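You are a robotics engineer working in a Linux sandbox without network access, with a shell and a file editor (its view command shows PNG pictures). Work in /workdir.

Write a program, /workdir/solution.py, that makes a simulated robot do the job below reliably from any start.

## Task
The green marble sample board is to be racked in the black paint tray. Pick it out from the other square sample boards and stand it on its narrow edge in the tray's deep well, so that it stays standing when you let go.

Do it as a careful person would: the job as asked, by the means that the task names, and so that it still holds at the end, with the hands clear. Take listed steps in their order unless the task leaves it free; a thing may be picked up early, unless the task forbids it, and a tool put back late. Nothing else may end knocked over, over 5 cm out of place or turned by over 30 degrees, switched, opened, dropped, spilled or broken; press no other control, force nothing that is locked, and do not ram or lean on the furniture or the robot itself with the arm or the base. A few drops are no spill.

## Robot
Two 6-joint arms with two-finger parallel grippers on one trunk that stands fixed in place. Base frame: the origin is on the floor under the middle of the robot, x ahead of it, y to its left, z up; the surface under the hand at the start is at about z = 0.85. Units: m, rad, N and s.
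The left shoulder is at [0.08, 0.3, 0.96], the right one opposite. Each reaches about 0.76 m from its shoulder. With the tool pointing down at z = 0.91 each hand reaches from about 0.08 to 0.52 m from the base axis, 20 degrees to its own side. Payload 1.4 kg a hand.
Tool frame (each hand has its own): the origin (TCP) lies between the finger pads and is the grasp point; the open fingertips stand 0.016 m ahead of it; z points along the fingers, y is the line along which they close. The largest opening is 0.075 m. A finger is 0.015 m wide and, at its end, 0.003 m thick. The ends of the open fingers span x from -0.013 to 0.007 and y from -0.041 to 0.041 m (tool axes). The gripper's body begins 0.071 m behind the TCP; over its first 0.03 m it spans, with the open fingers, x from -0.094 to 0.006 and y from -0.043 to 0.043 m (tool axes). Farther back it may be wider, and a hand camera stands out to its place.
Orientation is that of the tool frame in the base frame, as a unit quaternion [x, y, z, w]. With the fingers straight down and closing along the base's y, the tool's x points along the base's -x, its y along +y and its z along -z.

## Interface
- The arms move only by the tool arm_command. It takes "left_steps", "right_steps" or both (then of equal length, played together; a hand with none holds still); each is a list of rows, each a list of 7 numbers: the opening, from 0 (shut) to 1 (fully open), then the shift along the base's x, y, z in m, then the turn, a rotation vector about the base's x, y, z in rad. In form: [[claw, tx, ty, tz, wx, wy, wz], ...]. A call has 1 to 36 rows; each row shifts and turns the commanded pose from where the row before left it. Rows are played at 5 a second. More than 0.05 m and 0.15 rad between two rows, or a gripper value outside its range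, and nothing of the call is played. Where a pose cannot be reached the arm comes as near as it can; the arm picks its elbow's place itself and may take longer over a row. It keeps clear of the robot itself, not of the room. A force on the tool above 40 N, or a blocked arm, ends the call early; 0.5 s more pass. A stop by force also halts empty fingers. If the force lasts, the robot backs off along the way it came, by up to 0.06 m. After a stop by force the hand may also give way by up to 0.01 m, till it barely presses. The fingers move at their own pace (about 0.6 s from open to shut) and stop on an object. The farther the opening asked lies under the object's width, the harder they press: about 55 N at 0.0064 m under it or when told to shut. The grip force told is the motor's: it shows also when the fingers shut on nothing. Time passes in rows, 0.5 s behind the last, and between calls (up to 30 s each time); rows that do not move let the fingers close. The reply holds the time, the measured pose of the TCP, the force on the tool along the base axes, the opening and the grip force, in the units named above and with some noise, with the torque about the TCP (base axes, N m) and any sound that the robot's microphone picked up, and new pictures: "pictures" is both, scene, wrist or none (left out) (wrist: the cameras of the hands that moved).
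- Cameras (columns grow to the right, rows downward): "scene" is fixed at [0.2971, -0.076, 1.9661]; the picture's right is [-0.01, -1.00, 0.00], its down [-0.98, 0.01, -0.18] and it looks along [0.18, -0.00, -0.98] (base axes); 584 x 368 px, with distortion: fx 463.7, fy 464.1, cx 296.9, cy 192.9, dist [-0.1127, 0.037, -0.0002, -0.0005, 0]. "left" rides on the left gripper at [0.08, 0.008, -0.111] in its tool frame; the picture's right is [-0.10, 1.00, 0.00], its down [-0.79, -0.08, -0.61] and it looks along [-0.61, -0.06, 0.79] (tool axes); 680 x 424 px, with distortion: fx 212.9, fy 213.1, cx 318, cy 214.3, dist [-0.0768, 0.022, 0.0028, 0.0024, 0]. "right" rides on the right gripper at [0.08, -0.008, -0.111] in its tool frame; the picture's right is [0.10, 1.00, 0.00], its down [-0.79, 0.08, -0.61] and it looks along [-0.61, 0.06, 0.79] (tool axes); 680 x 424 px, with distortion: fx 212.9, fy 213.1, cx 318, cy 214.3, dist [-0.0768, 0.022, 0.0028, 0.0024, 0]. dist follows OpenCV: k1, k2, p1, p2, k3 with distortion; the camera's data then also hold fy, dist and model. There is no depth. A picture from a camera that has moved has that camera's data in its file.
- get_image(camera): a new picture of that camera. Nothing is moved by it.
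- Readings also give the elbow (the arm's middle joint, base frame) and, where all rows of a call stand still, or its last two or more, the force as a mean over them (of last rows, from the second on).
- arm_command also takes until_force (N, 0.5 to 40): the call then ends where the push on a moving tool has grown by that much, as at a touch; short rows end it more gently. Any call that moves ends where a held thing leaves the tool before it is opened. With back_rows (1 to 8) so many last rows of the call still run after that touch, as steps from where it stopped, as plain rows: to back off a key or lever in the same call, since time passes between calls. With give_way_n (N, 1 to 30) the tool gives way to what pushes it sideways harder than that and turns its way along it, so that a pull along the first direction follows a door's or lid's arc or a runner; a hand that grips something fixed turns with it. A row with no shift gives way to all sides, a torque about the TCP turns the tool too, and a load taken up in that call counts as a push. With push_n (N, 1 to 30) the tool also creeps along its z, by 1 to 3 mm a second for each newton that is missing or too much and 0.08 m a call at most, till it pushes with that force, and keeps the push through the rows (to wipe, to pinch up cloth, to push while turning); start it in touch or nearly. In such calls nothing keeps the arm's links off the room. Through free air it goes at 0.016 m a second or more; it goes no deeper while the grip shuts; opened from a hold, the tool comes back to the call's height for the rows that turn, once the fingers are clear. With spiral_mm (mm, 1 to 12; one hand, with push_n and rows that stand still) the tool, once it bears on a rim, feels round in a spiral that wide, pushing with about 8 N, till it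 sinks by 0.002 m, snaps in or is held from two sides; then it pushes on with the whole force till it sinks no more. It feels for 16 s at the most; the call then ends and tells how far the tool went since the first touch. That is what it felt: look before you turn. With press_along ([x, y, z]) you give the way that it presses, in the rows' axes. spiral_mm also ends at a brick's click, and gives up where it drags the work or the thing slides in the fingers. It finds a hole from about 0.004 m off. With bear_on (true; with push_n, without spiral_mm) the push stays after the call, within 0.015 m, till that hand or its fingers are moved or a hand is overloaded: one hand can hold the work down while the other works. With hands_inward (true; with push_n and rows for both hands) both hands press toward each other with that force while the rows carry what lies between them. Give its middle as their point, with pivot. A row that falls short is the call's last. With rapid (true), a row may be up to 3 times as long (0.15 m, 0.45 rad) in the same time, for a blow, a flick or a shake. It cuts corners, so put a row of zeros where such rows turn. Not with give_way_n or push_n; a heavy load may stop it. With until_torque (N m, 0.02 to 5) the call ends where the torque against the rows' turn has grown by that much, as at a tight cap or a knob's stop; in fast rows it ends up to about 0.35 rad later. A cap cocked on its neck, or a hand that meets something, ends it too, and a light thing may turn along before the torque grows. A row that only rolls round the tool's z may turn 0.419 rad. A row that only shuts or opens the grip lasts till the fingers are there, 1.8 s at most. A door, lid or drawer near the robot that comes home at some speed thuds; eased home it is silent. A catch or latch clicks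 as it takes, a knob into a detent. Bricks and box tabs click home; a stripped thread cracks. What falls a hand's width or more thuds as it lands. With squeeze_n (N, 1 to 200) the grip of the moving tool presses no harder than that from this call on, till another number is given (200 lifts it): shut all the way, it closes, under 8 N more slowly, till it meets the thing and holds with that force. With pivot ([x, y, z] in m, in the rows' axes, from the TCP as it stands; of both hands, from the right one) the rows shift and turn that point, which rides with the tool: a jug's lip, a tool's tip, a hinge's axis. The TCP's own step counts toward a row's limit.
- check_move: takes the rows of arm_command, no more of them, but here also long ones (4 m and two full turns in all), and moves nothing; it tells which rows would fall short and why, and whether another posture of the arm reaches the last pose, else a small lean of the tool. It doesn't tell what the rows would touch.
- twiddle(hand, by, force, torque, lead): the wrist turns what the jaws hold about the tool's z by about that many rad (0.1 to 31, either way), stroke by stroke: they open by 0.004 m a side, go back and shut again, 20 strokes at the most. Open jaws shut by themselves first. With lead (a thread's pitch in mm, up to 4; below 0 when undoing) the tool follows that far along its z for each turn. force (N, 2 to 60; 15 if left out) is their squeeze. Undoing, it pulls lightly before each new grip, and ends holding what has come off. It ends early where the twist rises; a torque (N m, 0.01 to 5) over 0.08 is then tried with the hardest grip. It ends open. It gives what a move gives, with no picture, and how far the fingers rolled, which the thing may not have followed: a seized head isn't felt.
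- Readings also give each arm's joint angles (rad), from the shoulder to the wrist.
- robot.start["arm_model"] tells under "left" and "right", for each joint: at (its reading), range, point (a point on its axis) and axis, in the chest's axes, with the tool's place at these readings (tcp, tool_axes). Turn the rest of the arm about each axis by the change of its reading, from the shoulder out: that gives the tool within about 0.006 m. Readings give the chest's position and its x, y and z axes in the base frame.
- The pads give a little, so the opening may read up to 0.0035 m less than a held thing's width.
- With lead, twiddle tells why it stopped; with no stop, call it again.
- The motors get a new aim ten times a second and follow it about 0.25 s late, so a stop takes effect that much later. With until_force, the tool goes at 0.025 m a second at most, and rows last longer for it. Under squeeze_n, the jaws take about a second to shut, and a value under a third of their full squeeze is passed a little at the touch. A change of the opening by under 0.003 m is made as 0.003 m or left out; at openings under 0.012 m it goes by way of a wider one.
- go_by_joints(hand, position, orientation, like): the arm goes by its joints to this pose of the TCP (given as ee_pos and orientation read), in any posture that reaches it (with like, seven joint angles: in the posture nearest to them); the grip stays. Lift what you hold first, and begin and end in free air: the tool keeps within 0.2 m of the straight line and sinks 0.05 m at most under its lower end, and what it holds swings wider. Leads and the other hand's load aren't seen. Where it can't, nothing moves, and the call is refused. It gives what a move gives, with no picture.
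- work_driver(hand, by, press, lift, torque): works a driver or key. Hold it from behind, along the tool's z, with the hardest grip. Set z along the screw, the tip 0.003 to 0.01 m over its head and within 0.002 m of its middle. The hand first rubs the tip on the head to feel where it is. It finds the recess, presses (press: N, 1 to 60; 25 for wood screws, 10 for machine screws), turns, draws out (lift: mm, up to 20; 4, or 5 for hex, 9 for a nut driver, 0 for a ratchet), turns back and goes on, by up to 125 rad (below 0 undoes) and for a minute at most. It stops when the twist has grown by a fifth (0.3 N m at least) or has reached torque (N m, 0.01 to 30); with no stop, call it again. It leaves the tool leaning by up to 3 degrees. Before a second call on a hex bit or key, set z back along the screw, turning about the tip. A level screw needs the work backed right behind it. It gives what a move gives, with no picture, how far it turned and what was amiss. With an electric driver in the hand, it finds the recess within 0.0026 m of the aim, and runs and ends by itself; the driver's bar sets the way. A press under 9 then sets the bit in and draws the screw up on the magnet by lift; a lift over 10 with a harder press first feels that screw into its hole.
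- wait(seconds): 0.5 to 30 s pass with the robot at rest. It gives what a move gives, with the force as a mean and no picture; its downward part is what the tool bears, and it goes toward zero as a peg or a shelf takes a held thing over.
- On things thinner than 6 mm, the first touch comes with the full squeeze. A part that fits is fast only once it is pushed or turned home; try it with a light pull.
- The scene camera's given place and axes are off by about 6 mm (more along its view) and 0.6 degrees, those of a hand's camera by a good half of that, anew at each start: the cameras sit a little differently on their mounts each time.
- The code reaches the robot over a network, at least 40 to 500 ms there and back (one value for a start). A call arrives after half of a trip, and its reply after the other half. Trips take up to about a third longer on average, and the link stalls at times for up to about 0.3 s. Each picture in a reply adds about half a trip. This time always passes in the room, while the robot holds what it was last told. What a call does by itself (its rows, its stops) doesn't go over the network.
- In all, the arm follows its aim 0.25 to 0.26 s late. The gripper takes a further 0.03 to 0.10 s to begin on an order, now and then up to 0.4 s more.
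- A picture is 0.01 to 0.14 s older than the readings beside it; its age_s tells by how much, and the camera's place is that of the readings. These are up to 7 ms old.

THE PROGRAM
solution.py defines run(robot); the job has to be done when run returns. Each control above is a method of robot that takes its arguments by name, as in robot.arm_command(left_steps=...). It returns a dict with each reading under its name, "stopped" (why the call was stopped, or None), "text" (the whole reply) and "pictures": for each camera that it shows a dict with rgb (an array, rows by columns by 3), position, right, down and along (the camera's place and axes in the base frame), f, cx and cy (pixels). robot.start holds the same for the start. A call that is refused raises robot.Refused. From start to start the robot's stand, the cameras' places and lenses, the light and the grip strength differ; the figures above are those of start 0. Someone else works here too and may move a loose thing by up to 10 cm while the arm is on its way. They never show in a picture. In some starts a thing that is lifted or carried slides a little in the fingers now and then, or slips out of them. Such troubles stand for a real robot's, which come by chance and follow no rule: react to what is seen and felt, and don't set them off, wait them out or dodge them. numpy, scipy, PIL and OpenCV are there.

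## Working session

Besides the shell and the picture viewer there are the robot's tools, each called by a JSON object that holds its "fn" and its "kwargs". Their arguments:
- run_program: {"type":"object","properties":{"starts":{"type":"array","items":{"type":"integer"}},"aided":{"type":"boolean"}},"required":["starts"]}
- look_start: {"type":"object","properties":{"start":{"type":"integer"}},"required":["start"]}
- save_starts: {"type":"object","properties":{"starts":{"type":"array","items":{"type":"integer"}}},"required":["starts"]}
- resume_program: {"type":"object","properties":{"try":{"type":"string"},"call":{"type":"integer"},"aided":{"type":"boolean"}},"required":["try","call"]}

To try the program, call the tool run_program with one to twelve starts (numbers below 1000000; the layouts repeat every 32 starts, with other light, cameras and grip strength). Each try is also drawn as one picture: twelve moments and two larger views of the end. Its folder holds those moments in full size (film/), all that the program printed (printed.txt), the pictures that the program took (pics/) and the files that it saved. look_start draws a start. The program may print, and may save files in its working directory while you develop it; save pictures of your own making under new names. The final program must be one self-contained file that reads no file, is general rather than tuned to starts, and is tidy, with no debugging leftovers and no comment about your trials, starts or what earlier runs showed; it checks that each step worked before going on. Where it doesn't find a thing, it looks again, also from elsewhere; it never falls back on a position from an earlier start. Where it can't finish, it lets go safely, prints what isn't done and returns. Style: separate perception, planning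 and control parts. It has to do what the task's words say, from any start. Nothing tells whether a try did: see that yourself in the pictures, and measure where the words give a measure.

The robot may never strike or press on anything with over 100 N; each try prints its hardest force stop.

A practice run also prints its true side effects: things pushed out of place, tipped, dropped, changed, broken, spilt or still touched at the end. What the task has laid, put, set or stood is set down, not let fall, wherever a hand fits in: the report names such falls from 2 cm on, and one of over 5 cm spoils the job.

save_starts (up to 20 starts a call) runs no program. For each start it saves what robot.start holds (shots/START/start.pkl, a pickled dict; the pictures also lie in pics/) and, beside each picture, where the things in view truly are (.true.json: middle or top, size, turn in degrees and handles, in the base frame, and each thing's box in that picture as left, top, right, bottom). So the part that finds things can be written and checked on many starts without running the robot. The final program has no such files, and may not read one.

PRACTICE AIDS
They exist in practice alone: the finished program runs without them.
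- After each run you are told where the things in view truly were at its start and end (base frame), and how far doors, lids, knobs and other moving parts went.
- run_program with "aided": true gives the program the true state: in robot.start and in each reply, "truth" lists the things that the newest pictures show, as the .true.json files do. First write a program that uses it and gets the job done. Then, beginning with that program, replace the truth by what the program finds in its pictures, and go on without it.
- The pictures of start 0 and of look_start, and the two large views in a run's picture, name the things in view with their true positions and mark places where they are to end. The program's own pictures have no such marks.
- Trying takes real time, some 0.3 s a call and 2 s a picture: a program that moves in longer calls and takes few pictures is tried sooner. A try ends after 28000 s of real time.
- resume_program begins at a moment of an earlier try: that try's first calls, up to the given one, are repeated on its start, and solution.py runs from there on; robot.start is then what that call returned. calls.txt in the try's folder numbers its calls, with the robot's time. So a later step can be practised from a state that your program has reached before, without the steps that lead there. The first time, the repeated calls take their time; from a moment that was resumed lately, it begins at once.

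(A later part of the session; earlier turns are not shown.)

```bash
cd /workdir/dev; wc -l p*.py; cat p0_head.py; cat p1_perception.py
```

```text
  137 p0_head.py
  457 p1_perception.py
  314 p2_planning.py
  512 p3_control.py
 1420 total
"""Rack the green marble sample board on its narrow edge in the paint tray's deep well.

The right hand takes the board by its faces where it overhangs what it lies on, turns it
upright, sets it on the floor of the well and lets go by degrees.  The arm's readings are
only roughly true, so every close move is steered by what the hand's camera sees.

Poses are 4 x 4 matrices in the base frame.  Board frame: origin in its middle, z out of the
marble face.  Tray frame: origin on the table under its middle, y toward the well, z up.
"""
import itertools

import cv2
import numpy as np
from scipy.spatial.transform import Rotation

TABLE_Z = 0.85
HALF_SIDE = 0.075
THICKNESS = 0.018
BOARD_HALF = np.array([HALF_SIDE, HALF_SIDE, THICKNESS / 2])
STACK_TOP = TABLE_Z + 3 * THICKNESS

TRAY_HALF = np.array([0.14, 0.17])
TRAY_HEIGHT = 0.065
WELL_MIDDLE = 0.096
WELL_HALF = np.array([0.12, 0.054])
WELL_FLOOR = 0.004

FULL_OPENING = 0.075
FINGERTIP = 0.016
CAMERA_PLACE = np.array([0.08, 0, -0.111])
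CAMERA_AXIS = np.array([-0.61, 0, 0.79])
UP = np.array([0.0, 0.0, 1.0])


# ======================================================================================
# Geometry
# ======================================================================================

def pose(position=(0, 0, 0), turn=(0, 0, 0)):
    """Pose from a position and a rotation vector; both may be stacks."""
    position, turn = np.broadcast_arrays(np.asarray(position, float), np.asarray(turn, float))
    out = np.zeros(position.shape[:-1] + (4, 4))
    out[..., :3, :3] = Rotation.from_rotvec(turn.reshape(-1, 3).copy()).as_matrix().reshape(
        position.shape + (3,))
    out[..., :3, 3] = position
    out[..., 3, 3] = 1
    return out


def pose_from_axes(position, x, y, z):
    out = np.eye(4)
    out[:3, :3] = Rotation.from_matrix(np.column_stack([x, y, z])).as_matrix()
    out[:3, 3] = position
    return out


def inverse(frame):
    return np.linalg.inv(frame)


def place(frame, points):
    """Points given in a frame (or in a stack of frames), expressed outside it."""
    return points @ np.swapaxes(frame[..., :3, :3], -1, -2) + frame[..., None, :3, 3]


def shifted(frame, shift):
    """The frame moved along the base axes."""
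    out = frame.copy()
    out[..., :3, 3] += shift
    return out


def difference(start, end):
    """Shift and turn, in base axes, that lead from one pose to another."""
    turn = end[..., :3, :3] @ np.swapaxes(start[..., :3, :3], -1, -2)
    return end[..., :3, 3] - start[..., :3, 3], Rotation.from_matrix(turn).as_rotvec()


def advanced(frame, shift, turn):
    """The pose that a shift and a turn in base axes lead to."""
    out = shifted(frame, shift)
    out[..., :3, :3] = Rotation.from_rotvec(turn).as_matrix() @ frame[..., :3, :3]
    return out


def length(vector):
    return np.linalg.norm(vector, axis=-1)


def unit(vector):
    return vector / np.maximum(length(vector)[..., None], 1e-9)


def ramp(value, zero_at, one_at):
    return np.clip((value - zero_at) / (one_at - zero_at), 0, 1)


def combinations(*choices):
    """Every combination of the choices, as one array for each of them."""
    return np.array(list(itertools.product(*choices))).T


def about(axis, angle):
    return pose(turn=np.asarray(angle)[..., None] * np.eye(3)[axis])


def box_corners(half):
    return np.array(list(itertools.product((-1, 1), repeat=3))) * half


def box_distance(points, half):
    """Signed distance of points from a centred box, in as many dimensions as half has."""
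    beyond = np.abs(points[..., :len(half)]) - half
    return length(np.maximum(beyond, 0)) + np.minimum(beyond.max(axis=-1), 0)


def levelled(frame, height):
    """The frame with its z axis set upright and its origin at this height."""
    return pose([*frame[:2, 3], height], np.arctan2(frame[1, 0], frame[0, 0]) * UP)


def footed(boards, height):
    """Poses of the board, moved up or down so that its lowest corner is at this height."""
    lowest = place(boards, box_corners(BOARD_HALF))[..., 2].min(axis=-1)
    return shifted(boards, (height - lowest)[..., None] * UP)


def finger_points(opening, side):
    """Corners of one wedge-shaped finger in the tool frame: tip, knuckle and root."""
    points = np.array([[-0.013, 0, FINGERTIP], [0.007, 0, FINGERTIP],
                       [-0.013, 0.003, FINGERTIP], [0.007, 0.003, FINGERTIP],
                       [-0.012, 0.036, -0.04], [-0.06, 0.036, -0.04],
                       [-0.005, 0, -0.071], [-0.08, 0, -0.071], [-0.005, 0.012, -0.071]])
    points[:, 1] = side * (points[:, 1] + opening / 2)
    return points


# ======================================================================================
# Perception
# ======================================================================================

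GREEN, BROWN, DARK = range(3)

# How far a guess may be off: shifts and turns along the axes of the thing that is sought.
LEVEL = np.array([0.008, 0.008, 1e-4, 1e-3, 1e-3, 0.06])
ROUGHLY = np.array([0.02, 0.02, 0.015, 0.06, 0.06, 0.06])
CLOSELY = np.array([0.006, 0.006, 0.005, 0.025, 0.025, 0.025])
IN_HAND = np.array([0.012, 0.012, 0.003, 0.02, 0.02, 0.12])


class View:
    """A picture with its camera model and soft masks of the colours that matter."""

    def __init__(self, picture):
        self.frame = pose_from_axes(picture["position"], picture["right"], picture["down"],
                                    picture["along"])
        self.focal = np.array([picture["f"], picture.get("fy", picture["f"])])
        self.centre = np.array([picture["cx"], picture["cy"]])
        self.distortion = np.asarray(picture.get("dist", np.zeros(5)), float)
        rgb = cv2.GaussianBlur(np.asarray(picture["rgb"], np.float32), (0, 0), 0.6)
        self.rgb = rgb / self._table_colour(rgb)
        red, green, blue = np.moveaxis(cv2.GaussianBlur(self.rgb, (0, 0), 0.6), -1, 0)
        total = red + green + blue + 0.15
        self.colours = np.dstack([
            ramp((green - red) / total, 0.015, 0.06) * ramp((green - blue) / total, -0.02, 0.005),
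            ramp((red - blue) / total, 0.055, 0.11),
            ramp(total, 1.95, 1.35)]).astype(np.float32)
        self.clear = np.ones(total.shape, np.float32)

    @staticmethod
    def _table_colour(rgb):
        """The light grey that fills most of the bright part of the picture."""
        pixels = rgb[::3, ::3].reshape(-1, 3)
        level = pixels.sum(axis=1)
        low, high = np.percentile(level, [82, 97])
        return np.median(pixels[(level >= low) & (level <= high)], axis=0)

    def project(self, points):
        """Pixels of base-frame points; points behind the camera land far outside."""
        local = (points - self.frame[:3, 3]) @ self.frame[:3, :3]
        depth = np.maximum(local[..., 2], 1e-3)
        x, y = np.clip(local[..., 0] / depth, -4, 4), np.clip(local[..., 1] / depth, -4, 4)
        k1, k2, p1, p2, k3 = self.distortion
        r2 = x * x + y * y
        gain = 1 + r2 * (k1 + r2 * (k2 + r2 * k3))
        bent = np.stack([x * gain + 2 * p1 * x * y + p2 * (r2 + 2 * x * x),
                         y * gain + p1 * (r2 + 2 * y * y) + 2 * p2 * x * y], axis=-1)
        return bent * self.focal + self.centre

    def hide(self, points, margin=3):
        """Leave out of all fits what lies behind the convex hull of these points."""
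        hull = cv2.convexHull(np.clip(self.project(points), -2000, 2000).astype(np.int32))
        cv2.fillConvexPoly(self.clear, hull, 0)
        cv2.polylines(self.clear, [hull], True, 0, 2 * margin + 1)

    def hide_gripper(self, tool, opening, margin=3):
        for side in (-1, 1):
            self.hide(place(tool, finger_points(opening, side)), margin)
        self.hide(place(tool, box_corners([0.05, 0.06, 0.035]) + [-0.046, 0, -0.103]), margin)

    def top_view(self, image, height, origin, cells, cell):
        """An image of this camera laid flat on a level plane; rows run along x, columns y."""
        x, y = np.meshgrid(np.arange(cells[0]), np.arange(cells[1]), indexing="ij")
        points = np.stack([origin[0] + x * cell, origin[1] + y * cell, 0 * x + height], axis=-1)
        return look_up(image, self.project(points))


def look_up(image, pixels):
    """Bilinear samples of an image; zero outside it."""
    grid = np.clip(pixels, -9, 9999).reshape(-1, pixels.shape[-2], 2).astype(np.float32)
    values = cv2.remap(image, grid, None, cv2.INTER_LINEAR, borderMode=cv2.BORDER_CONSTANT)
    return values.reshape(pixels.shape[:-1] + image.shape[2:])


class Outline:
    """Sample points on the edges of a model, each with the colour that lies inside it.

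    `alone` is 1 where that colour has to end at the edge and 0 where it may go on."""

    def __init__(self):
        self.points, self.along, self.inward = np.zeros((3, 0, 3))
        self.colour, self.edge = np.zeros((2, 0), int)
        self.alone = np.zeros(0)

    def add(self, start, end, count, inward, colour, alone, name):
        share = (np.arange(count)[:, None] + 0.5) / count
        self.points = np.vstack([self.points, start + share * (end - start)])
        self.along = np.vstack([self.along, np.tile(unit(end - start), (count, 1))])
        self.inward = np.vstack([self.inward, np.tile(inward, (count, 1))])
        self.colour = np.append(self.colour, [colour] * count)
        self.alone = np.append(self.alone, [alone] * count)
        self.edge = np.append(self.edge, [name] * count)

    def in_picture(self, view, frame):
        """Pixels, outward normals, and pixels per metre across each edge."""
        pixels = view.project(place(frame, self.points))
        tangent = unit(view.project(place(frame, self.points + 1e-3 * self.along)) - pixels)
        inward = view.project(place(frame, self.points + 1e-3 * self.inward)) - pixels
        normal = np.column_stack([tangent[:, 1], -tangent[:, 0]])
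        across = (normal * inward).sum(axis=1)
        return pixels, normal * np.where(across > 0, -1, 1)[:, None], np.abs(across) * 1e3


def board_outline(view, frame):
    """The board's edges that this camera can see."""
    eye = place(inverse(frame), view.frame[None, :3, 3])[0]
    scale = view.focal[0] / length(eye)

    def breadth(axis, side):
        facing = (side * eye[axis] - BOARD_HALF[axis]) / length(eye)
        return facing * scale * (2 * HALF_SIDE if axis == 2 else THICKNESS)

    outline = Outline()
    axes = np.eye(3)
    faces = list(itertools.product(range(3), (-1, 1)))
    for name, (first, second) in enumerate(itertools.combinations(faces, 2)):
        if first[0] == second[0]:
            continue
        if second == (2, 1) and breadth(*second) > 12:
            face, other, colour, alone = second, first, GREEN, 1
        else:
            face, other = (first, second) if breadth(*first) >= breadth(*second) else (second, first)
            if breadth(*face) < 3:
                continue
            colour = GREEN if face == (2, 1) else BROWN
            alone = 1 if other == (2, 1) else 0.4 if breadth(*other) < 3 else 0
        middle = (axes[face[0]] * face[1] + axes[other[0]] * other[1]) * BOARD_HALF
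        axis = 3 - face[0] - other[0]
        reach = axes[axis] * (BOARD_HALF[axis] - 0.003)
        outline.add(middle - reach, middle + reach, 6 if axis == 2 else 24,
                    -other[1] * axes[other[0]], colour, alone, name)
    return outline


def tray_outline(view, frame):
    """The straight parts of the tray's silhouette: on each side its rim or its foot."""
    eye = place(inverse(frame), view.frame[None, :3, 3])[0]
    profile = np.array([[-0.002, TRAY_HEIGHT], [0, TRAY_HEIGHT - 0.003], [0, TRAY_HEIGHT - 0.006],
                        [-0.018, 0]])
    outline = Outline()
    axes = np.eye(3)
    for name, (axis, side) in enumerate(itertools.product(range(2), (-1, 1))):
        out = TRAY_HALF[axis] + profile[:, 0]
        widest = np.argmax(np.arctan2(out - side * eye[axis], eye[2] - profile[:, 1]))
        middle = side * out[widest] * axes[axis] + profile[widest, 1] * UP
        reach = axes[1 - axis] * (TRAY_HALF[1 - axis] - 0.03)
        outline.add(middle - reach, middle + reach, 36, -side * axes[axis], DARK, 1, name)
    return outline


def search_pose(view, model, frame, spread):
    """Annealed random search for the pose at which the model's colours fit best.

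    spread holds the expected error as shifts and turns along the model's own axes."""
    random = np.random.default_rng(0)
    spread = np.asarray(spread, float)
    mean, covariance = np.zeros(6), np.diag(spread ** 2)
    for blur in (4.0, 3.0, 2.5, 2.0, 1.5, 1.2):
        current = frame @ pose(mean[:3], mean[3:])
        outline = model(view, current)
        if not len(outline.points):
            break
        _, _, scale = outline.in_picture(view, current)
        step = np.minimum(1.3 * blur / np.maximum(scale, 1), 0.03)[:, None] * outline.inward
        colours = cv2.GaussianBlur(view.colours * view.clear[..., None], (0, 0), blur * 0.7)
        offsets = random.multivariate_normal(mean, covariance, 900)
        frames = frame @ pose(offsets[:, :3], offsets[:, 3:])
        index = np.arange(len(outline.points))
        inside, outside = (
            look_up(colours, view.project(place(frames, points)))[:, index, outline.colour]
            for points in (outline.points + step, outline.points - step))
        score = np.maximum(inside - outline.alone * outside, 0).mean(axis=1)
        score -= 0.004 * ((offsets / spread) ** 2).sum(axis=1)
        best = offsets[np.argsort(-score)[:40]]
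        mean, covariance = best.mean(axis=0), 1.5 * np.cov(best.T) + np.diag((0.05 * spread) ** 2)
    return frame @ pose(mean[:3], mean[3:])


def match_edges(view, outline, frame, reach):
    """For each sample, the nearest fitting edge in the picture and how sure it is."""
    pixels, normal, _ = outline.in_picture(view, frame)
    steps = np.arange(-reach - 3, reach + 3.1, 0.5)
    lines = pixels[:, None] + steps[:, None] * normal[:, None]
    sideways = (normal[:, ::-1] * [1, -1])[:, None]
    profile = sum(look_up(view.rgb, lines + side * sideways) for side in (-1, 0, 1)) / 3
    index = np.arange(len(pixels))
    colour = look_up(view.colours, lines)[index, :, outline.colour]
    clear = look_up(view.clear, lines)
    clear = np.minimum(clear[:, :-10], clear[:, 10:]) > 0.99
    contrast = length(profile[:, 6:-4] - profile[:, 4:-6])
    gate = colour[:, :-10] - outline.alone[:, None] * colour[:, 10:]
    steps = steps[5:-5]
    peaks = np.zeros(contrast.shape, bool)
    peaks[:, 1:-1] = (contrast[:, 1:-1] >= contrast[:, :-2]) & (contrast[:, 1:-1] > contrast[:, 2:])
    strength = peaks * clear * np.maximum(gate, 0) * contrast / (contrast + 0.04)
    best = np.argmax(strength * np.exp(-0.5 * (steps / reach) ** 2), axis=1).clip(1, len(steps) - 2)
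    before, at, after = (contrast[index, best + k] for k in (-1, 0, 1))
    offset = steps[best] + 0.25 * np.clip((after - before) / (2 * at - before - after + 1e-9), -1, 1)
    in_view = clear[:, len(steps) // 2]
    return pixels + offset[:, None] * normal, normal, ramp(strength[index, best], 0.1, 0.4), in_view


class Fit:
    """A fitted pose, with the share and the number of samples that found their edge."""

    def __init__(self, frame, edge, found, in_view):
        self.frame = frame
        self.count = int(found.sum())
        self.share = self.count / max(int(in_view.sum()), self.count, 1)
        self.edges = sum(found[edge == name].mean() >= 0.25 for name in set(edge))


def refine_pose(view, model, start, prior, spread):
    """Pull the model's edges onto those of the picture, held loosely to a prior pose."""
    frame = start
    spread = np.asarray(spread, float)
    nudges = pose(1e-4 * np.eye(6)[:, :3], 1e-4 * np.eye(6)[:, 3:])
    for reach in (7, 5, 4, 3, 2, 2):
        outline = model(view, frame)
        if not len(outline.points):
            return Fit(frame, *np.zeros((3, 0), bool))
        targets, normal, sureness, in_view = match_edges(view, outline, frame, reach)
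        for _ in range(3):
            pixels = view.project(place(frame, outline.points))
            miss = ((targets - pixels) * normal).sum(axis=1)
            moved = view.project(place(frame @ nudges, outline.points)) - pixels
            slopes = (moved * normal).sum(axis=2).T / 1e-4
            weight = sureness / (1 + (miss / (0.3 * reach)) ** 2) ** 2
            back = np.concatenate(difference(np.eye(4), inverse(frame) @ prior))
            step = np.linalg.solve((slopes.T * weight) @ slopes + np.diag(spread ** -2),
                                   slopes.T @ (weight * miss) + back / spread ** 2)
            frame = frame @ pose(step[:3], step[3:])
    return Fit(frame, outline.edge, (sureness > 0.4) & (np.abs(miss) < 1.2), in_view)


def fit_pose(view, model, guess, spread):
    """The better of two fits: one begun at the guess and one after a wide search."""
    starts = (guess, search_pose(view, model, guess, spread))
    return max((refine_pose(view, model, start, guess, spread) for start in starts),
               key=lambda fit: fit.count)


def rectangle_kernel(half, yaw, cell, weight_at):
    """A top-view filter whose weights depend on the signed distance from a rectangle."""
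    size = int((length(half) + 0.02) / cell)
    x, y = np.mgrid[-size:size + 1, -size:size + 1] * cell
    local = np.stack([x * np.cos(yaw) + y * np.sin(yaw), y * np.cos(yaw) - x * np.sin(yaw)], -1)
    return weight_at(box_distance(local, half)).astype(np.float32)


def find_patch(view, colour, half, height, fill):
    """Level pose of the rectangle of a colour that stands out best on the bench."""
    origin, cells, cell = np.array([0.15, -0.7]), (200, 350), 0.004
    top = view.top_view(view.colours[..., colour] * view.clear, height, origin, cells, cell)

    def weight_at(distance):
        inside, rim, around = distance < 0, np.abs(distance + 0.005) < 0.005, np.abs(distance - 0.008) < 0.006
        return fill * inside / inside.sum() + rim / rim.sum() - around / around.sum()

    best = (-np.inf, None)
    span = np.pi / 2 if half[0] == half[1] else np.pi
    for yaw in np.arange(-span / 2, span / 2, np.radians(4.5)):
        score = cv2.filter2D(top, -1, rectangle_kernel(half, yaw, cell, weight_at),
                             borderType=cv2.BORDER_CONSTANT)
        at = np.unravel_index(np.argmax(score), score.shape)
        if score[at] > best[0]:
            best = (score[at], pose([*(origin + cell * np.array(at)), height], yaw * UP))
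    return best[1]


def find_table(view):
    """The table's frame, on the longest line that has dark before it and light behind it."""
    yaw, reach = combinations(np.radians(np.arange(-25, 25.1, 1)), np.arange(0.22, 0.6, 0.004))
    frames = pose(TABLE_Z * UP, yaw[:, None] * UP) @ pose(reach[:, None] * [1, 0, 0])
    line = np.linspace(-0.6, 0.6, 120)[:, None] * [0, 1, 0]
    light = ramp(view.rgb.mean(axis=-1), 0.65, 0.85)
    before, behind = (look_up(mask * view.clear, view.project(place(frames, line + [inward, 0, 0])))
                      for mask, inward in ((view.colours[..., DARK], -0.005), (light, 0.005)))
    return frames[np.argmax((before * behind).sum(axis=1))]


def find_tray(view, spread, earlier=None):
    """The tray, wherever it stands on the table, or None.

    The well is taken to be at the same end as in an earlier pose, if one is given."""
    guess = levelled(find_patch(view, DARK, TRAY_HALF, TABLE_Z + TRAY_HEIGHT, 0.3), TABLE_Z)
    fit = refine_pose(view, tray_outline, guess, guess, np.maximum(spread, 0.01 * np.eye(6)[2]))
    if fit.share < 0.45 or fit.edges < 3:
        return None
    both_ways = fit.frame, fit.frame @ about(2, np.pi)
    if earlier is not None:
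        tray = max(both_ways, key=lambda frame: frame[:3, 1] @ earlier[:3, 1])
    else:
        tray = max(both_ways, key=lambda frame: step_darkness(view, frame))
    return levelled(tray, TABLE_Z)


def step_darkness(view, tray):
    """How much darker than the floors on both sides the step from ramp to well appears."""
    across = np.arange(-0.004, 0.066, 0.002)
    points = np.array([[[x, y, 0.02] for y in across] for x in np.linspace(-0.1, 0.1, 21)])
    level = np.median(look_up(view.rgb, view.project(place(tray, points))).mean(axis=-1), axis=0)
    return min(level[:6].mean(), level[-6:].mean()) - np.sort(level[8:-8])[:6].mean()


def find_lying_board(view, spread, either_way_up):
    """The green board as if it lay level on top of the stack, or None."""
    faces = [(GREEN, 0.25, 0), (BROWN, 0.7, np.pi)]
    for colour, least_share, flip in faces if either_way_up else faces[:1]:
        patch = find_patch(view, colour, BOARD_HALF[:2], STACK_TOP, 0.6)
        guess = levelled(patch, STACK_TOP - THICKNESS / 2) @ about(0, flip)
        fit = refine_pose(view, board_outline, guess, guess, spread)
        upright = fit.frame @ about(0, flip)
        if fit.edges >= 2 and colour_share(view, upright, colour) > least_share:
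            return levelled(upright, STACK_TOP - THICKNESS / 2) @ about(0, flip)
    return None


def find_standing_board(view, tray):
    """The board if it stands on its edge in the well, else None."""
    top = TABLE_Z + WELL_FLOOR + 2 * HALF_SIDE
    patch = shifted(find_patch(view, BROWN, BOARD_HALF[1:], top, 0.6), -HALF_SIDE * UP)
    spread = [0.008, 0.001, 0.008, 0.01, 0.06, 0.01]
    guesses = [patch @ about(0, side * np.pi / 2) for side in (-1, 1)]
    fit = max((fit_pose(view, board_outline, guess, spread) for guess in guesses),
              key=lambda fit: fit.count)
    found = fit.share > 0.5 and fit.edges >= 3 and is_racked(inverse(tray) @ fit.frame)
    return fit.frame if found else None


def colour_share(view, board, colour):
    """The part of the board's marble face that shows a colour."""
    grid = np.linspace(-0.065, 0.065, 14)
    points = np.array([[x, y, THICKNESS / 2] for x in grid for y in grid])
    return look_up(view.colours, view.project(place(board, points)))[:, colour].mean()


class Supports:
    """The two layers of boards under the green one, found in its frame.

    Rays from the hand's camera are cast through two squares, which are moved until their
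    sides cover just the brown that shows below the green board."""

    def __init__(self):
        self.squares = np.zeros((2, 3))
        self.crossings = np.zeros((2, 4, 0, 2), np.float32)
        self.brown, self.light = np.zeros((2, 0))

    @property
    def frames(self):
        return [pose([x, y, -THICKNESS * (layer + 1)], yaw * UP)
                for layer, (x, y, yaw) in enumerate(self.squares)]

    def add_view(self, view, board, table):
        eye = place(inverse(board), view.frame[None, :3, 3])[0]
        grid = np.arange(-0.16, 0.16, 0.004)
        points = np.array([[x, y, -1.5 * THICKNESS] for x in grid for y in grid])
        heights = THICKNESS * (0.5 - np.arange(3)[:, None] - np.linspace(0, 1, 4))[..., None, None]
        crossings = (eye + (points - eye) * (heights - eye[2]) / (points[:, 2:] - eye[2]))[..., :2]
        pixels = view.project(place(board, points))
        seen = (look_up(view.clear, pixels) > 0.99) & ~self._hits(crossings[0], np.zeros((1, 3)))[1][0]
        seen &= place(inverse(table) @ board, np.insert(crossings[2, -1], 2, 0, axis=1))[:, 0] > 0.008
        brightness = look_up(view.rgb, pixels).mean(axis=1)
        self.crossings = np.concatenate([self.crossings, crossings[1:, :, seen].astype(np.float32)], axis=2)
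        self.brown = np.append(self.brown, look_up(view.colours, pixels)[seen, BROWN])
        self.light = np.append(self.light, ramp(brightness[seen], 0.4, 0.6))
        self._fit()

    @staticmethod
    def _hits(crossings, squares):
        """Which rays meet the top of each square, and which meet it at all."""
        x, y, yaw = squares.T.astype(np.float32)[..., None, None]
        x, y = crossings[..., 0] - x, crossings[..., 1] - y
        inside = np.maximum(np.abs(x * np.cos(yaw) + y * np.sin(yaw)),
                            np.abs(y * np.cos(yaw) - x * np.sin(yaw))) < HALF_SIDE
        return inside[:, 0], inside.any(axis=1)

    def _agreement(self, upper, lower):
        tops = (-np.maximum(self.brown, 0.3 * (1 - self.light)),
                0.7 * self.brown - self.light * (1 - self.brown))
        total, free = 0, True
        for crossings, squares, on_top in zip(self.crossings, (upper, lower), tops):
            top, met = self._hits(crossings, squares)
            total = total + (free & top) @ on_top + (free & met & ~top) @ (2 * self.brown - 1)
            free = free & ~met
        return total

    def _fit(self):
        random = np.random.default_rng(0)
        results = []
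        for first, squares in enumerate((self.squares.copy(), np.zeros((2, 3)))):
            for turn, shrink in enumerate(np.repeat([1, 1, 0.4, 0.2, 0.1, 0.05, 0.03], 2)):
                layer = (first + turn) % 2
                tried = squares[layer] + random.normal(size=(200, 3)) * [0.04, 0.04, 0.4] * shrink
                tried[0] = squares[layer]
                tried[:, :2] = tried[:, :2].clip(-0.07, 0.07)
                score = self._agreement(*[tried if k == layer else squares[k:k + 1] for k in range(2)])
                score -= 300 * length(tried[:, :2]) + 300 * length(squares[1 - layer, :2])
                squares[layer] = tried[np.argmax(score)]
            results.append((score.max(), squares))
        self.squares = max(results, key=lambda result: result[0])[1]


def locate(view, model, guess, spreads, least_count):
    """The pose of a thing near a guess, searched for ever more widely; None if not seen."""
    fits = []
    for spread in spreads:
        fit = fit_pose(view, model, guess, spread)
        if fit.edges >= 3 and fit.count >= least_count:
            fits.append(fit)
            if fit.share > 0.8:
                break
    return max(fits, key=lambda fit: fit.count).frame if fits else None


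def locate_fallen(view, guess, table):
    """The pose of a board near a guess that lies level or leans any way; None if not seen."""
    board = inverse(table) @ guess
    leaning = [advanced(board, 0, 0.25 * np.array([np.cos(way), np.sin(way), 0]))
               for way in np.arange(6) * np.pi / 3]
    guesses = [footed(board, 2 * THICKNESS), *(footed(frame, 0) for frame in [board, *leaning])]
    fit = max((fit_pose(view, board_outline, table @ frame, ROUGHLY * [1, 1, 0.7, 2, 2, 2])
               for frame in guesses), key=lambda fit: fit.count)
    return fit.frame if fit.edges >= 4 and fit.share > 0.6 else None


def rested(board):
    """A lying board's pose, put right: it is level on the table or stack, or leans on the table."""
    if abs(board[2, 2]) < np.cos(0.1):
        return footed(board, TABLE_Z)
    top = min((TABLE_Z + THICKNESS, STACK_TOP), key=lambda z: abs(z - THICKNESS / 2 - board[2, 3]))
    return levelled(board, top - THICKNESS / 2) @ about(0, 0 if board[2, 2] > 0 else np.pi)


def foot_height(board):
    """How far a board, given in the tray's frame, is above the well's floor."""
    return place(board, box_corners(BOARD_HALF))[:, 2].min() - WELL_FLOOR


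def is_over_well(board):
    """Whether the lower edge of an upright board, given in the tray's frame, is within the well."""
    corners = place(board, box_corners(BOARD_HALF))
    foot = corners[np.argsort(corners[:, 2])[:4]] - [0, WELL_MIDDLE, 0]
    return box_distance(foot, WELL_HALF).max() < 0.008


def will_stand(board):
    """Whether a board, given in the tray's frame, is so upright that it may be let go."""
    return is_over_well(board) and abs(board[2, 2]) < 0.06 and np.abs(board[2, :2]).min() < 0.22


def is_racked(board):
    """Whether a board, given in the tray's frame, is seen to stand on the well's floor."""
    return is_over_well(board) and abs(board[2, 2]) < 0.12 and abs(foot_height(board)) < 0.02
```

```bash
cd /workdir/dev; cat p2_planning.py
```

```text
# ======================================================================================
# Planning
# ======================================================================================

PICK_OPENING = 0.06
DRAG_OPENING = 0.04
OVERHANG = 0.04
UNDER_GAP = 0.005
STAND_OFF = 0.04
LEAST_DEPTH = 0.014
LEAST_EASE = 0.04
CLEARANCE = 0.03
HEADROOM = 0.042
ROOM_UNDER_EDGE = 0.05
FLAT_PINCH = pose_from_axes([0, 0, 0], [0, -1, 0], [0, 0, -1], [1, 0, 0])
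LOOKOUTS = np.array([[0.2, 0.12, 0.03], [0.22, -0.08, 0.07]])


class Kinematics:
    """One arm's joints, from the model that the robot gives at the start."""

    def __init__(self, start, side):
        model = start["arm_model"][side]
        chest = pose_from_axes(start["chest position"], *start["chest axes"])
        used = length(np.array(model["axis"])) > 0.5
        self.axes = unit(np.array(model["axis"])[used]) @ chest[:3, :3].T
        self.points = place(chest, np.array(model["point"])[used])
        self.home = np.array(model["at"])[used]
        self.low, self.high = np.array(model["range"])[used].T
        self.tool = chest @ pose_from_axes(model["tcp"], *model["tool_axes"])
        self.shoulder = self.points[1]

    def forward(self, joints):
        """Tool poses, joint places and joint axes for a stack of joint angles."""
        frames = np.tile(np.eye(4), (len(joints), 1, 1))
        points, axes = [], []
        for angle, point, axis in zip((joints - self.home).T, self.points, self.axes):
            points.append(frames[:, :3, :3] @ point + frames[:, :3, 3])
            axes.append(frames[:, :3, :3] @ axis)
            turn = pose(turn=angle[:, None] * axis)
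            frames = frames @ shifted(turn, point - turn[:, :3, :3] @ point)
        return frames @ self.tool, np.stack(points, axis=1), np.stack(axes, axis=1)

    def solve(self, tools, reserve=0.0):
        """Joint angles that come nearest to a stack of tool poses, and what they miss by."""
        joints = np.tile(self.home, (len(tools), 1))
        for _ in range(20):
            reached, points, axes = self.forward(joints)
            shift, turn = difference(reached, tools)
            error = np.hstack([shift, 0.2 * turn])
            slopes = np.dstack([np.cross(axes, reached[:, None, :3, 3] - points), 0.2 * axes])
            step = np.linalg.solve(slopes @ slopes.swapaxes(1, 2) + 1e-4 * np.eye(len(self.home)),
                                   slopes @ error[..., None])[..., 0]
            step /= np.maximum(np.abs(step).max(axis=1, keepdims=True) / 0.4, 1)
            joints = np.clip(joints + step, self.low + reserve, self.high - reserve)
        return joints, length(error)

    def nearest(self, tools):
        """The poses nearest to these that the arm reaches with some room to spare."""
        return self.forward(self.solve(tools, reserve=0.08)[0])[0]

    def ease(self, tools):
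        """The room that the arm has left at these poses, in rad; below 0 out of reach.

        It counts the joints' limits and the wrist's height over the robot's chest plate."""
        joints, miss = self.solve(tools.reshape(-1, 4, 4))
        limits = np.minimum(joints - self.low, self.high - joints).min(axis=1)
        wrist = self.forward(joints)[1][:, 3] - self.shoulder
        plate = 5 * np.maximum(wrist[:, 0] - 0.12, wrist[:, 2] + 0.055)
        return (np.minimum(limits, plate) - 20 * miss).reshape(tools.shape[:-2])


class Bench:
    """Where the table top, the tray, the green board and the boards under it are."""

    def __init__(self, table, tray, board, others=()):
        self.table, self.tray, self.board, self.others = table, tray, board, list(others)

    def aligned(self, known, seen):
        """All of it moved together, so that a known pose falls on the one now seen."""
        drift = seen @ inverse(known)
        return Bench(drift @ self.table, drift @ self.tray, drift @ self.board,
                     [drift @ other for other in self.others])

    def clearance(self, points, with_board=False):
        """For each set of points, the least distance from the things and what is under them."""
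        inward, _, height = np.moveaxis(place(inverse(self.table), points), -1, 0)
        gaps = [np.maximum(height, np.minimum(-inward - 0.008, height + ROOM_UNDER_EDGE)),
                tray_distance(self.tray, points)]
        for board in self.others + [self.board] * with_board:
            local = place(inverse(board), points)
            local[..., 2] = np.maximum(local[..., 2] * np.sign(board[2, 2]), 0)
            gaps.append(box_distance(local, BOARD_HALF))
        return np.min(gaps, axis=(0, -1))


def tray_distance(tray, points):
    """Distance of points from the tray, taken as solid up to its rim."""
    return box_distance(place(inverse(tray), points), np.append(TRAY_HALF, TRAY_HEIGHT))


def hand_skin(opening):
    """Points on the gripper's body, its wrist, camera and fingers, in the tool frame."""
    parts = [box_corners([0.05, 0.046, 0.02]) + [-0.044, 0, -0.091],
             box_corners([0.035, 0.035, 0.025]) + [-0.044, 0, -0.17],
             box_corners([0.022, 0.025, 0.022]) + CAMERA_PLACE]
    for side in (-1, 1):
        finger = finger_points(opening, side)
        parts += [finger] + [finger[2:4] + share * (finger[4:6] - finger[2:4])
                             for share in (0.15, 0.35, 0.65)]
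    return np.vstack(parts)


def board_skin(grasp):
    """Points on the rim of the held board, in the tool frame."""
    steps = np.linspace(-1, 1, 5)
    rim = [(x, y, z) for x in steps for y in steps for z in (-1, 1) if max(abs(x), abs(y)) == 1]
    return place(inverse(grasp), np.array(rim) * BOARD_HALF)


def pinched(grasp):
    """A grasp (the tool in the board's frame) once the fingers lie flat on the faces."""
    ahead, across = unit(grasp[:3, 2] * [1, 1, 0]), np.sign(grasp[2, 1]) * UP
    return pose_from_axes(grasp[:3, 3] * [1, 1, 0], np.cross(across, ahead), across, ahead)


def grip_depth(grasp):
    """How far the fingertips reach in from the board's rim."""
    return -box_distance(place(grasp, np.array([[-0.003, 0, FINGERTIP]]))[0], BOARD_HALF[:2])


class Pick:
    """A way to take the board: the grasp, its depth, and the way out from the edge."""

    def __init__(self, grasp, depth, outward):
        self.grasp, self.depth, self.outward = grasp, depth, outward

    def __getitem__(self, index):
        return Pick(self.grasp[index], self.depth[index], self.outward[index])

    def short_by(self, gap):
        """The tool in the board's frame with the fingertips this far before the edge."""
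        return shifted(self.grasp, (self.depth + gap)[..., None] * self.outward)


def all_picks(face_up):
    """Pinches with one finger under an edge; the last axis runs from deep to shallow."""
    depths = np.arange(0.044, LEAST_DEPTH - 1e-6, -0.003)
    edge, roll, offset, yaw, pitch, depth = combinations(
        np.arange(4) * np.pi / 2, (0, np.pi), np.linspace(-0.048, 0.048, 9),
        np.radians(np.arange(-50, 51, 10)), np.radians([14, 20, 26, 32]), depths)
    under = THICKNESS / 2 + UNDER_GAP + depth * np.tan(pitch)
    lower_tip = np.column_stack([depth - HALF_SIDE, offset, -under])
    tip_to_tool = np.cos(roll)[:, None] * [0, -PICK_OPENING / 2, 0] + [0.003, 0, -FINGERTIP]
    side = about(0, 0 if face_up else np.pi) @ about(2, edge)
    grasp = (side @ pose(lower_tip) @ about(2, yaw) @ about(1, pitch) @ FLAT_PINCH
             @ about(2, roll) @ pose(tip_to_tool))
    outward = -side[:, :3, 0]
    shape = (-1, len(depths))
    return Pick(grasp.reshape(*shape, 4, 4), depth.reshape(shape), outward.reshape(*shape, 3))


def plan_pick(arm, bench, tray, near=None):
    """The deepest pinch that is clear, in easy reach and fit for racking in a tray, or None.

    With `near`, a pick, those that are like it are preferred."""
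    picks = all_picks(bench.board[2, 2] > 0)
    skin = hand_skin(PICK_OPENING)
    gaps = bench.clearance(place(bench.board @ picks.short_by(-picks.depth - 0.003), skin))
    clear = np.logical_and.accumulate(gaps[:, ::-1] > 0, axis=1).sum(axis=1)
    if not clear.any():
        return None
    picks = picks[np.flatnonzero(clear), -clear[clear > 0]]
    tools = bench.board @ np.array([picks.grasp, picks.short_by(0), picks.short_by(STAND_OFF)])
    ease = arm.ease(tools).min(axis=0)
    room = tray_distance(bench.tray, place(tools, skin)).min(axis=(0, 2))
    facing = -picks.outward @ bench.board[0, :3]
    score = (np.minimum(picks.depth, 0.033) / 0.005 + 6 * np.minimum(ease, 0.25)
             + np.minimum(room, 0.025) / 0.02 + 1.5 * facing - 5 * np.abs(picks.grasp[:, 2, 2]))
    if near is not None:
        shift, turn = difference(picks.grasp, near.grasp)
        score -= length(shift) / 0.06 + length(turn) / 0.5
    reachable = np.flatnonzero((ease > LEAST_EASE) & (room > 0.008))
    shortlist = reachable[np.argsort(-score[reachable])[:200]]
    if not len(shortlist):
        return None
    _, merit = best_stands(arm, tray, np.array([pinched(picks.grasp[k]) for k in shortlist]))
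    if not np.isfinite(merit.max()):
        return None
    return picks[shortlist[np.argmax(score[shortlist] + merit)]]


def plan_drag(arm, bench):
    """Tool poses that hook a fallen board from behind and draw it to the table's edge, or None."""
    board = inverse(bench.table) @ bench.board
    far_side = place(board, box_corners(BOARD_HALF))[:, 0].max()
    gap, aside, heading, slant = combinations(
        (0.012, 0.025), np.linspace(-0.045, 0.045, 7), np.linspace(-0.5, 0.5, 7),
        np.radians(np.arange(10, 41, 5)))
    inward = np.linspace(far_side + gap, 2 * HALF_SIDE - OVERHANG, 4).T
    tips = inward[..., None] * [1, 0, 0] + (board[1, 3] + aside)[:, None, None] * [0, 1, 0]
    hooks = about(2, heading) @ about(1, np.pi - slant) @ pose([-0.007, 0, -FINGERTIP])
    paths = bench.table @ pose(tips + 0.003 * UP) @ hooks[:, None]
    skins = place(shifted(paths, 0.008 * UP), hand_skin(DRAG_OPENING))
    room = np.minimum(bench.clearance(skins).min(axis=1), bench.clearance(skins[:, 0], True))
    ease = np.minimum(arm.ease(paths[:, 0]), arm.ease(shifted(paths[:, 0], 0.05 * UP)))
    score = (4 * np.minimum(ease, 0.2) + 150 * np.minimum(room, 0.008) - 0.5 * slant
             - 15 * np.abs(aside) - np.abs(heading))
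    score[(ease < LEAST_EASE) | (room < 0)] = -np.inf
    return paths[np.argmax(score)] if np.isfinite(score.max()) else None


def plan_shove(tray, home):
    """The shift that brings a tray home, and that of a board in the well which pushes it there."""
    way = (home - tray)[:3, 3] @ tray[:3, :3] * [1, 1, 0]
    way[np.abs(way) < 0.015] = 0
    play = np.append(WELL_HALF - [HALF_SIDE, THICKNESS / 2] + 0.005, 0)
    return tray[:3, :3] @ way, tray[:3, :3] @ (way + np.sign(way) * play)


def best_stands(arm, tray, grasps, leans=(0,)):
    """For each grasp, the best pose of the board on the well's floor, and its merit.

    The poses are in the tray's frame.  A lean, within the board's own plane, sets one
    corner down first, for the sake of reach."""
    along, yaw, face, edge, lean = combinations(
        (-0.033, -0.018, 0, 0.018, 0.033), (-0.2, 0, 0.2), (-np.pi / 2, np.pi / 2),
        np.arange(4) * np.pi / 2, leans)
    middle = pose(along[:, None] * [1, 0, 0] + [0, WELL_MIDDLE, 0])
    stands = footed(middle @ about(2, yaw) @ about(0, face) @ about(2, edge + lean), WELL_FLOOR)
    tools = tray @ stands @ grasps[:, None]
    usable = (tools[..., 2, 2] < -0.3) & (tools[..., 2, 0] < 0.2)
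    usable[usable] = tray_distance(tray, place(tools[usable], hand_skin(FULL_OPENING))).min(1) > 0.01
    ease = np.full(usable.shape, -1.0)
    if usable.any():
        ease[usable] = np.minimum(arm.ease(tools[usable]), arm.ease(shifted(tools[usable], 0.04 * UP)))
    slant = np.arccos(np.clip(-tools[..., 2, 2], -1, 1))
    merit = (10 * np.minimum(ease, 0.25) - 5 * np.maximum(slant - 0.7, 0)
             - 6 * np.abs(yaw) - 20 * np.abs(along) - 25 * np.abs(lean))
    merit[ease < LEAST_EASE] = -np.inf
    return stands[np.argmax(merit, axis=1)], merit.max(axis=1)


def plan_hover(arm, tray, stand, grasp):
    """The tool's pose with the board over the well, leaning as little as the reach allows."""
    lean = np.radians([0, 7, -7, 14, -14, 21, -21, 28, -28])
    tools = tray @ footed(stand @ about(2, lean), TRAY_HEIGHT + CLEARANCE) @ grasp
    return tools[np.argmax(np.minimum(arm.ease(tools), 0.16) - 0.1 * np.abs(lean))]


def off_axis(tools, point):
    """The angle between the axis of the hand's camera and its line of sight to a point."""
    sight = unit(place(inverse(tools), point[None])[..., 0, :] - CAMERA_PLACE)
    return np.arccos(np.clip(sight @ CAMERA_AXIS, -1, 1))


def plan_tray_look(arm, tray, stand, grasp, least_back):
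    """A hover that is drawn back toward the robot until the camera has the well in view."""
    well = place(tray, np.array([[0, WELL_MIDDLE, TRAY_HEIGHT]]))[0]
    for back in np.linspace(least_back, 0.15, 5):
        hover = plan_hover(arm, shifted(tray, [-back, 0, 0]), stand, grasp)
        if off_axis(hover, well) < 0.63:
            break
    return hover


def plan_board_look(arm, bench, pick, rise):
    """A pose this far above the way into a pinch, with the hand's camera aimed at the board."""
    before = shifted(bench.board @ pick.short_by(STAND_OFF + 0.01), rise * UP)
    swing, dip = combinations(np.linspace(-0.5, 0.5, 9), (0, 0.15, 0.3))
    looks = np.tile(before, (len(dip), 1, 1))
    looks = advanced(looks, 0, dip[:, None] * unit(np.cross(UP, before[:3, 2])))
    looks = advanced(looks, 0, swing[:, None] * UP)
    astray = np.maximum(off_axis(looks, bench.board[:3, 3]) - 0.25, 0)
    room = np.minimum(bench.clearance(place(looks, hand_skin(PICK_OPENING))), 0.02)
    ease = np.minimum(arm.ease(looks), 0.15)
    return looks[np.argmax(4 * ease + 50 * room - astray - 0.1 * (np.abs(swing) + dip))]


def plan_lookout(arm, number):
    """A pose near the robot, with the fingers down, that leaves the bench in plain view."""
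    offset = LOOKOUTS[number] * [1, np.sign(arm.shoulder[1]), 1]
    return arm.nearest(shifted(about(1, np.pi), arm.shoulder + offset)[None])[0]


def joint_path(arm, start, end):
    """Tool poses between two others, along which the joints move evenly."""
    first, last = arm.solve(np.array([start, end]))[0]
    return arm.forward(np.linspace(first, last, int(np.abs(last - first).max() / 0.1) + 3))[0]


def carry_path(start, end, grasp):
    """Tool poses that take the board across and turn it upright on the way.

    It tips straight toward the edge that is to be its foot, which twists the grip least."""
    first, last = start @ inverse(grasp), end @ inverse(grasp)
    head = first[:3, :3] @ last[2, :3]
    tip = unit(np.cross(head, UP)) * np.arccos(np.clip(head[2], -1, 1))
    shift, swing = difference(advanced(first, 0, tip), last)
    share = np.linspace(0, 1, 19)[:, None]
    shifts, turned = shift * [1, 1, 0] * ramp(share, 0, 0.8), ramp(share, 0.4, 1)
    boards = advanced(np.tile(first, (len(share), 1, 1)), shifts, tip * turned)
    return advanced(boards, 0, swing * turned) @ grasp


def made_clear(arm, bench, path, skin, with_board):
    """The poses of a path, brought within reach and raised until they clear the bench."""
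    rises = np.arange(0, 0.18, 0.005)[:, None] * UP
    for _ in range(2):
        raised = shifted(np.repeat(path[:, None], len(rises), axis=1), rises)
        gaps = np.minimum(bench.clearance(place(raised, skin), with_board), HEADROOM)
        path = raised[np.arange(len(path)), np.argmax(gaps, axis=1)]
        path = arm.nearest(path)
    return path
```

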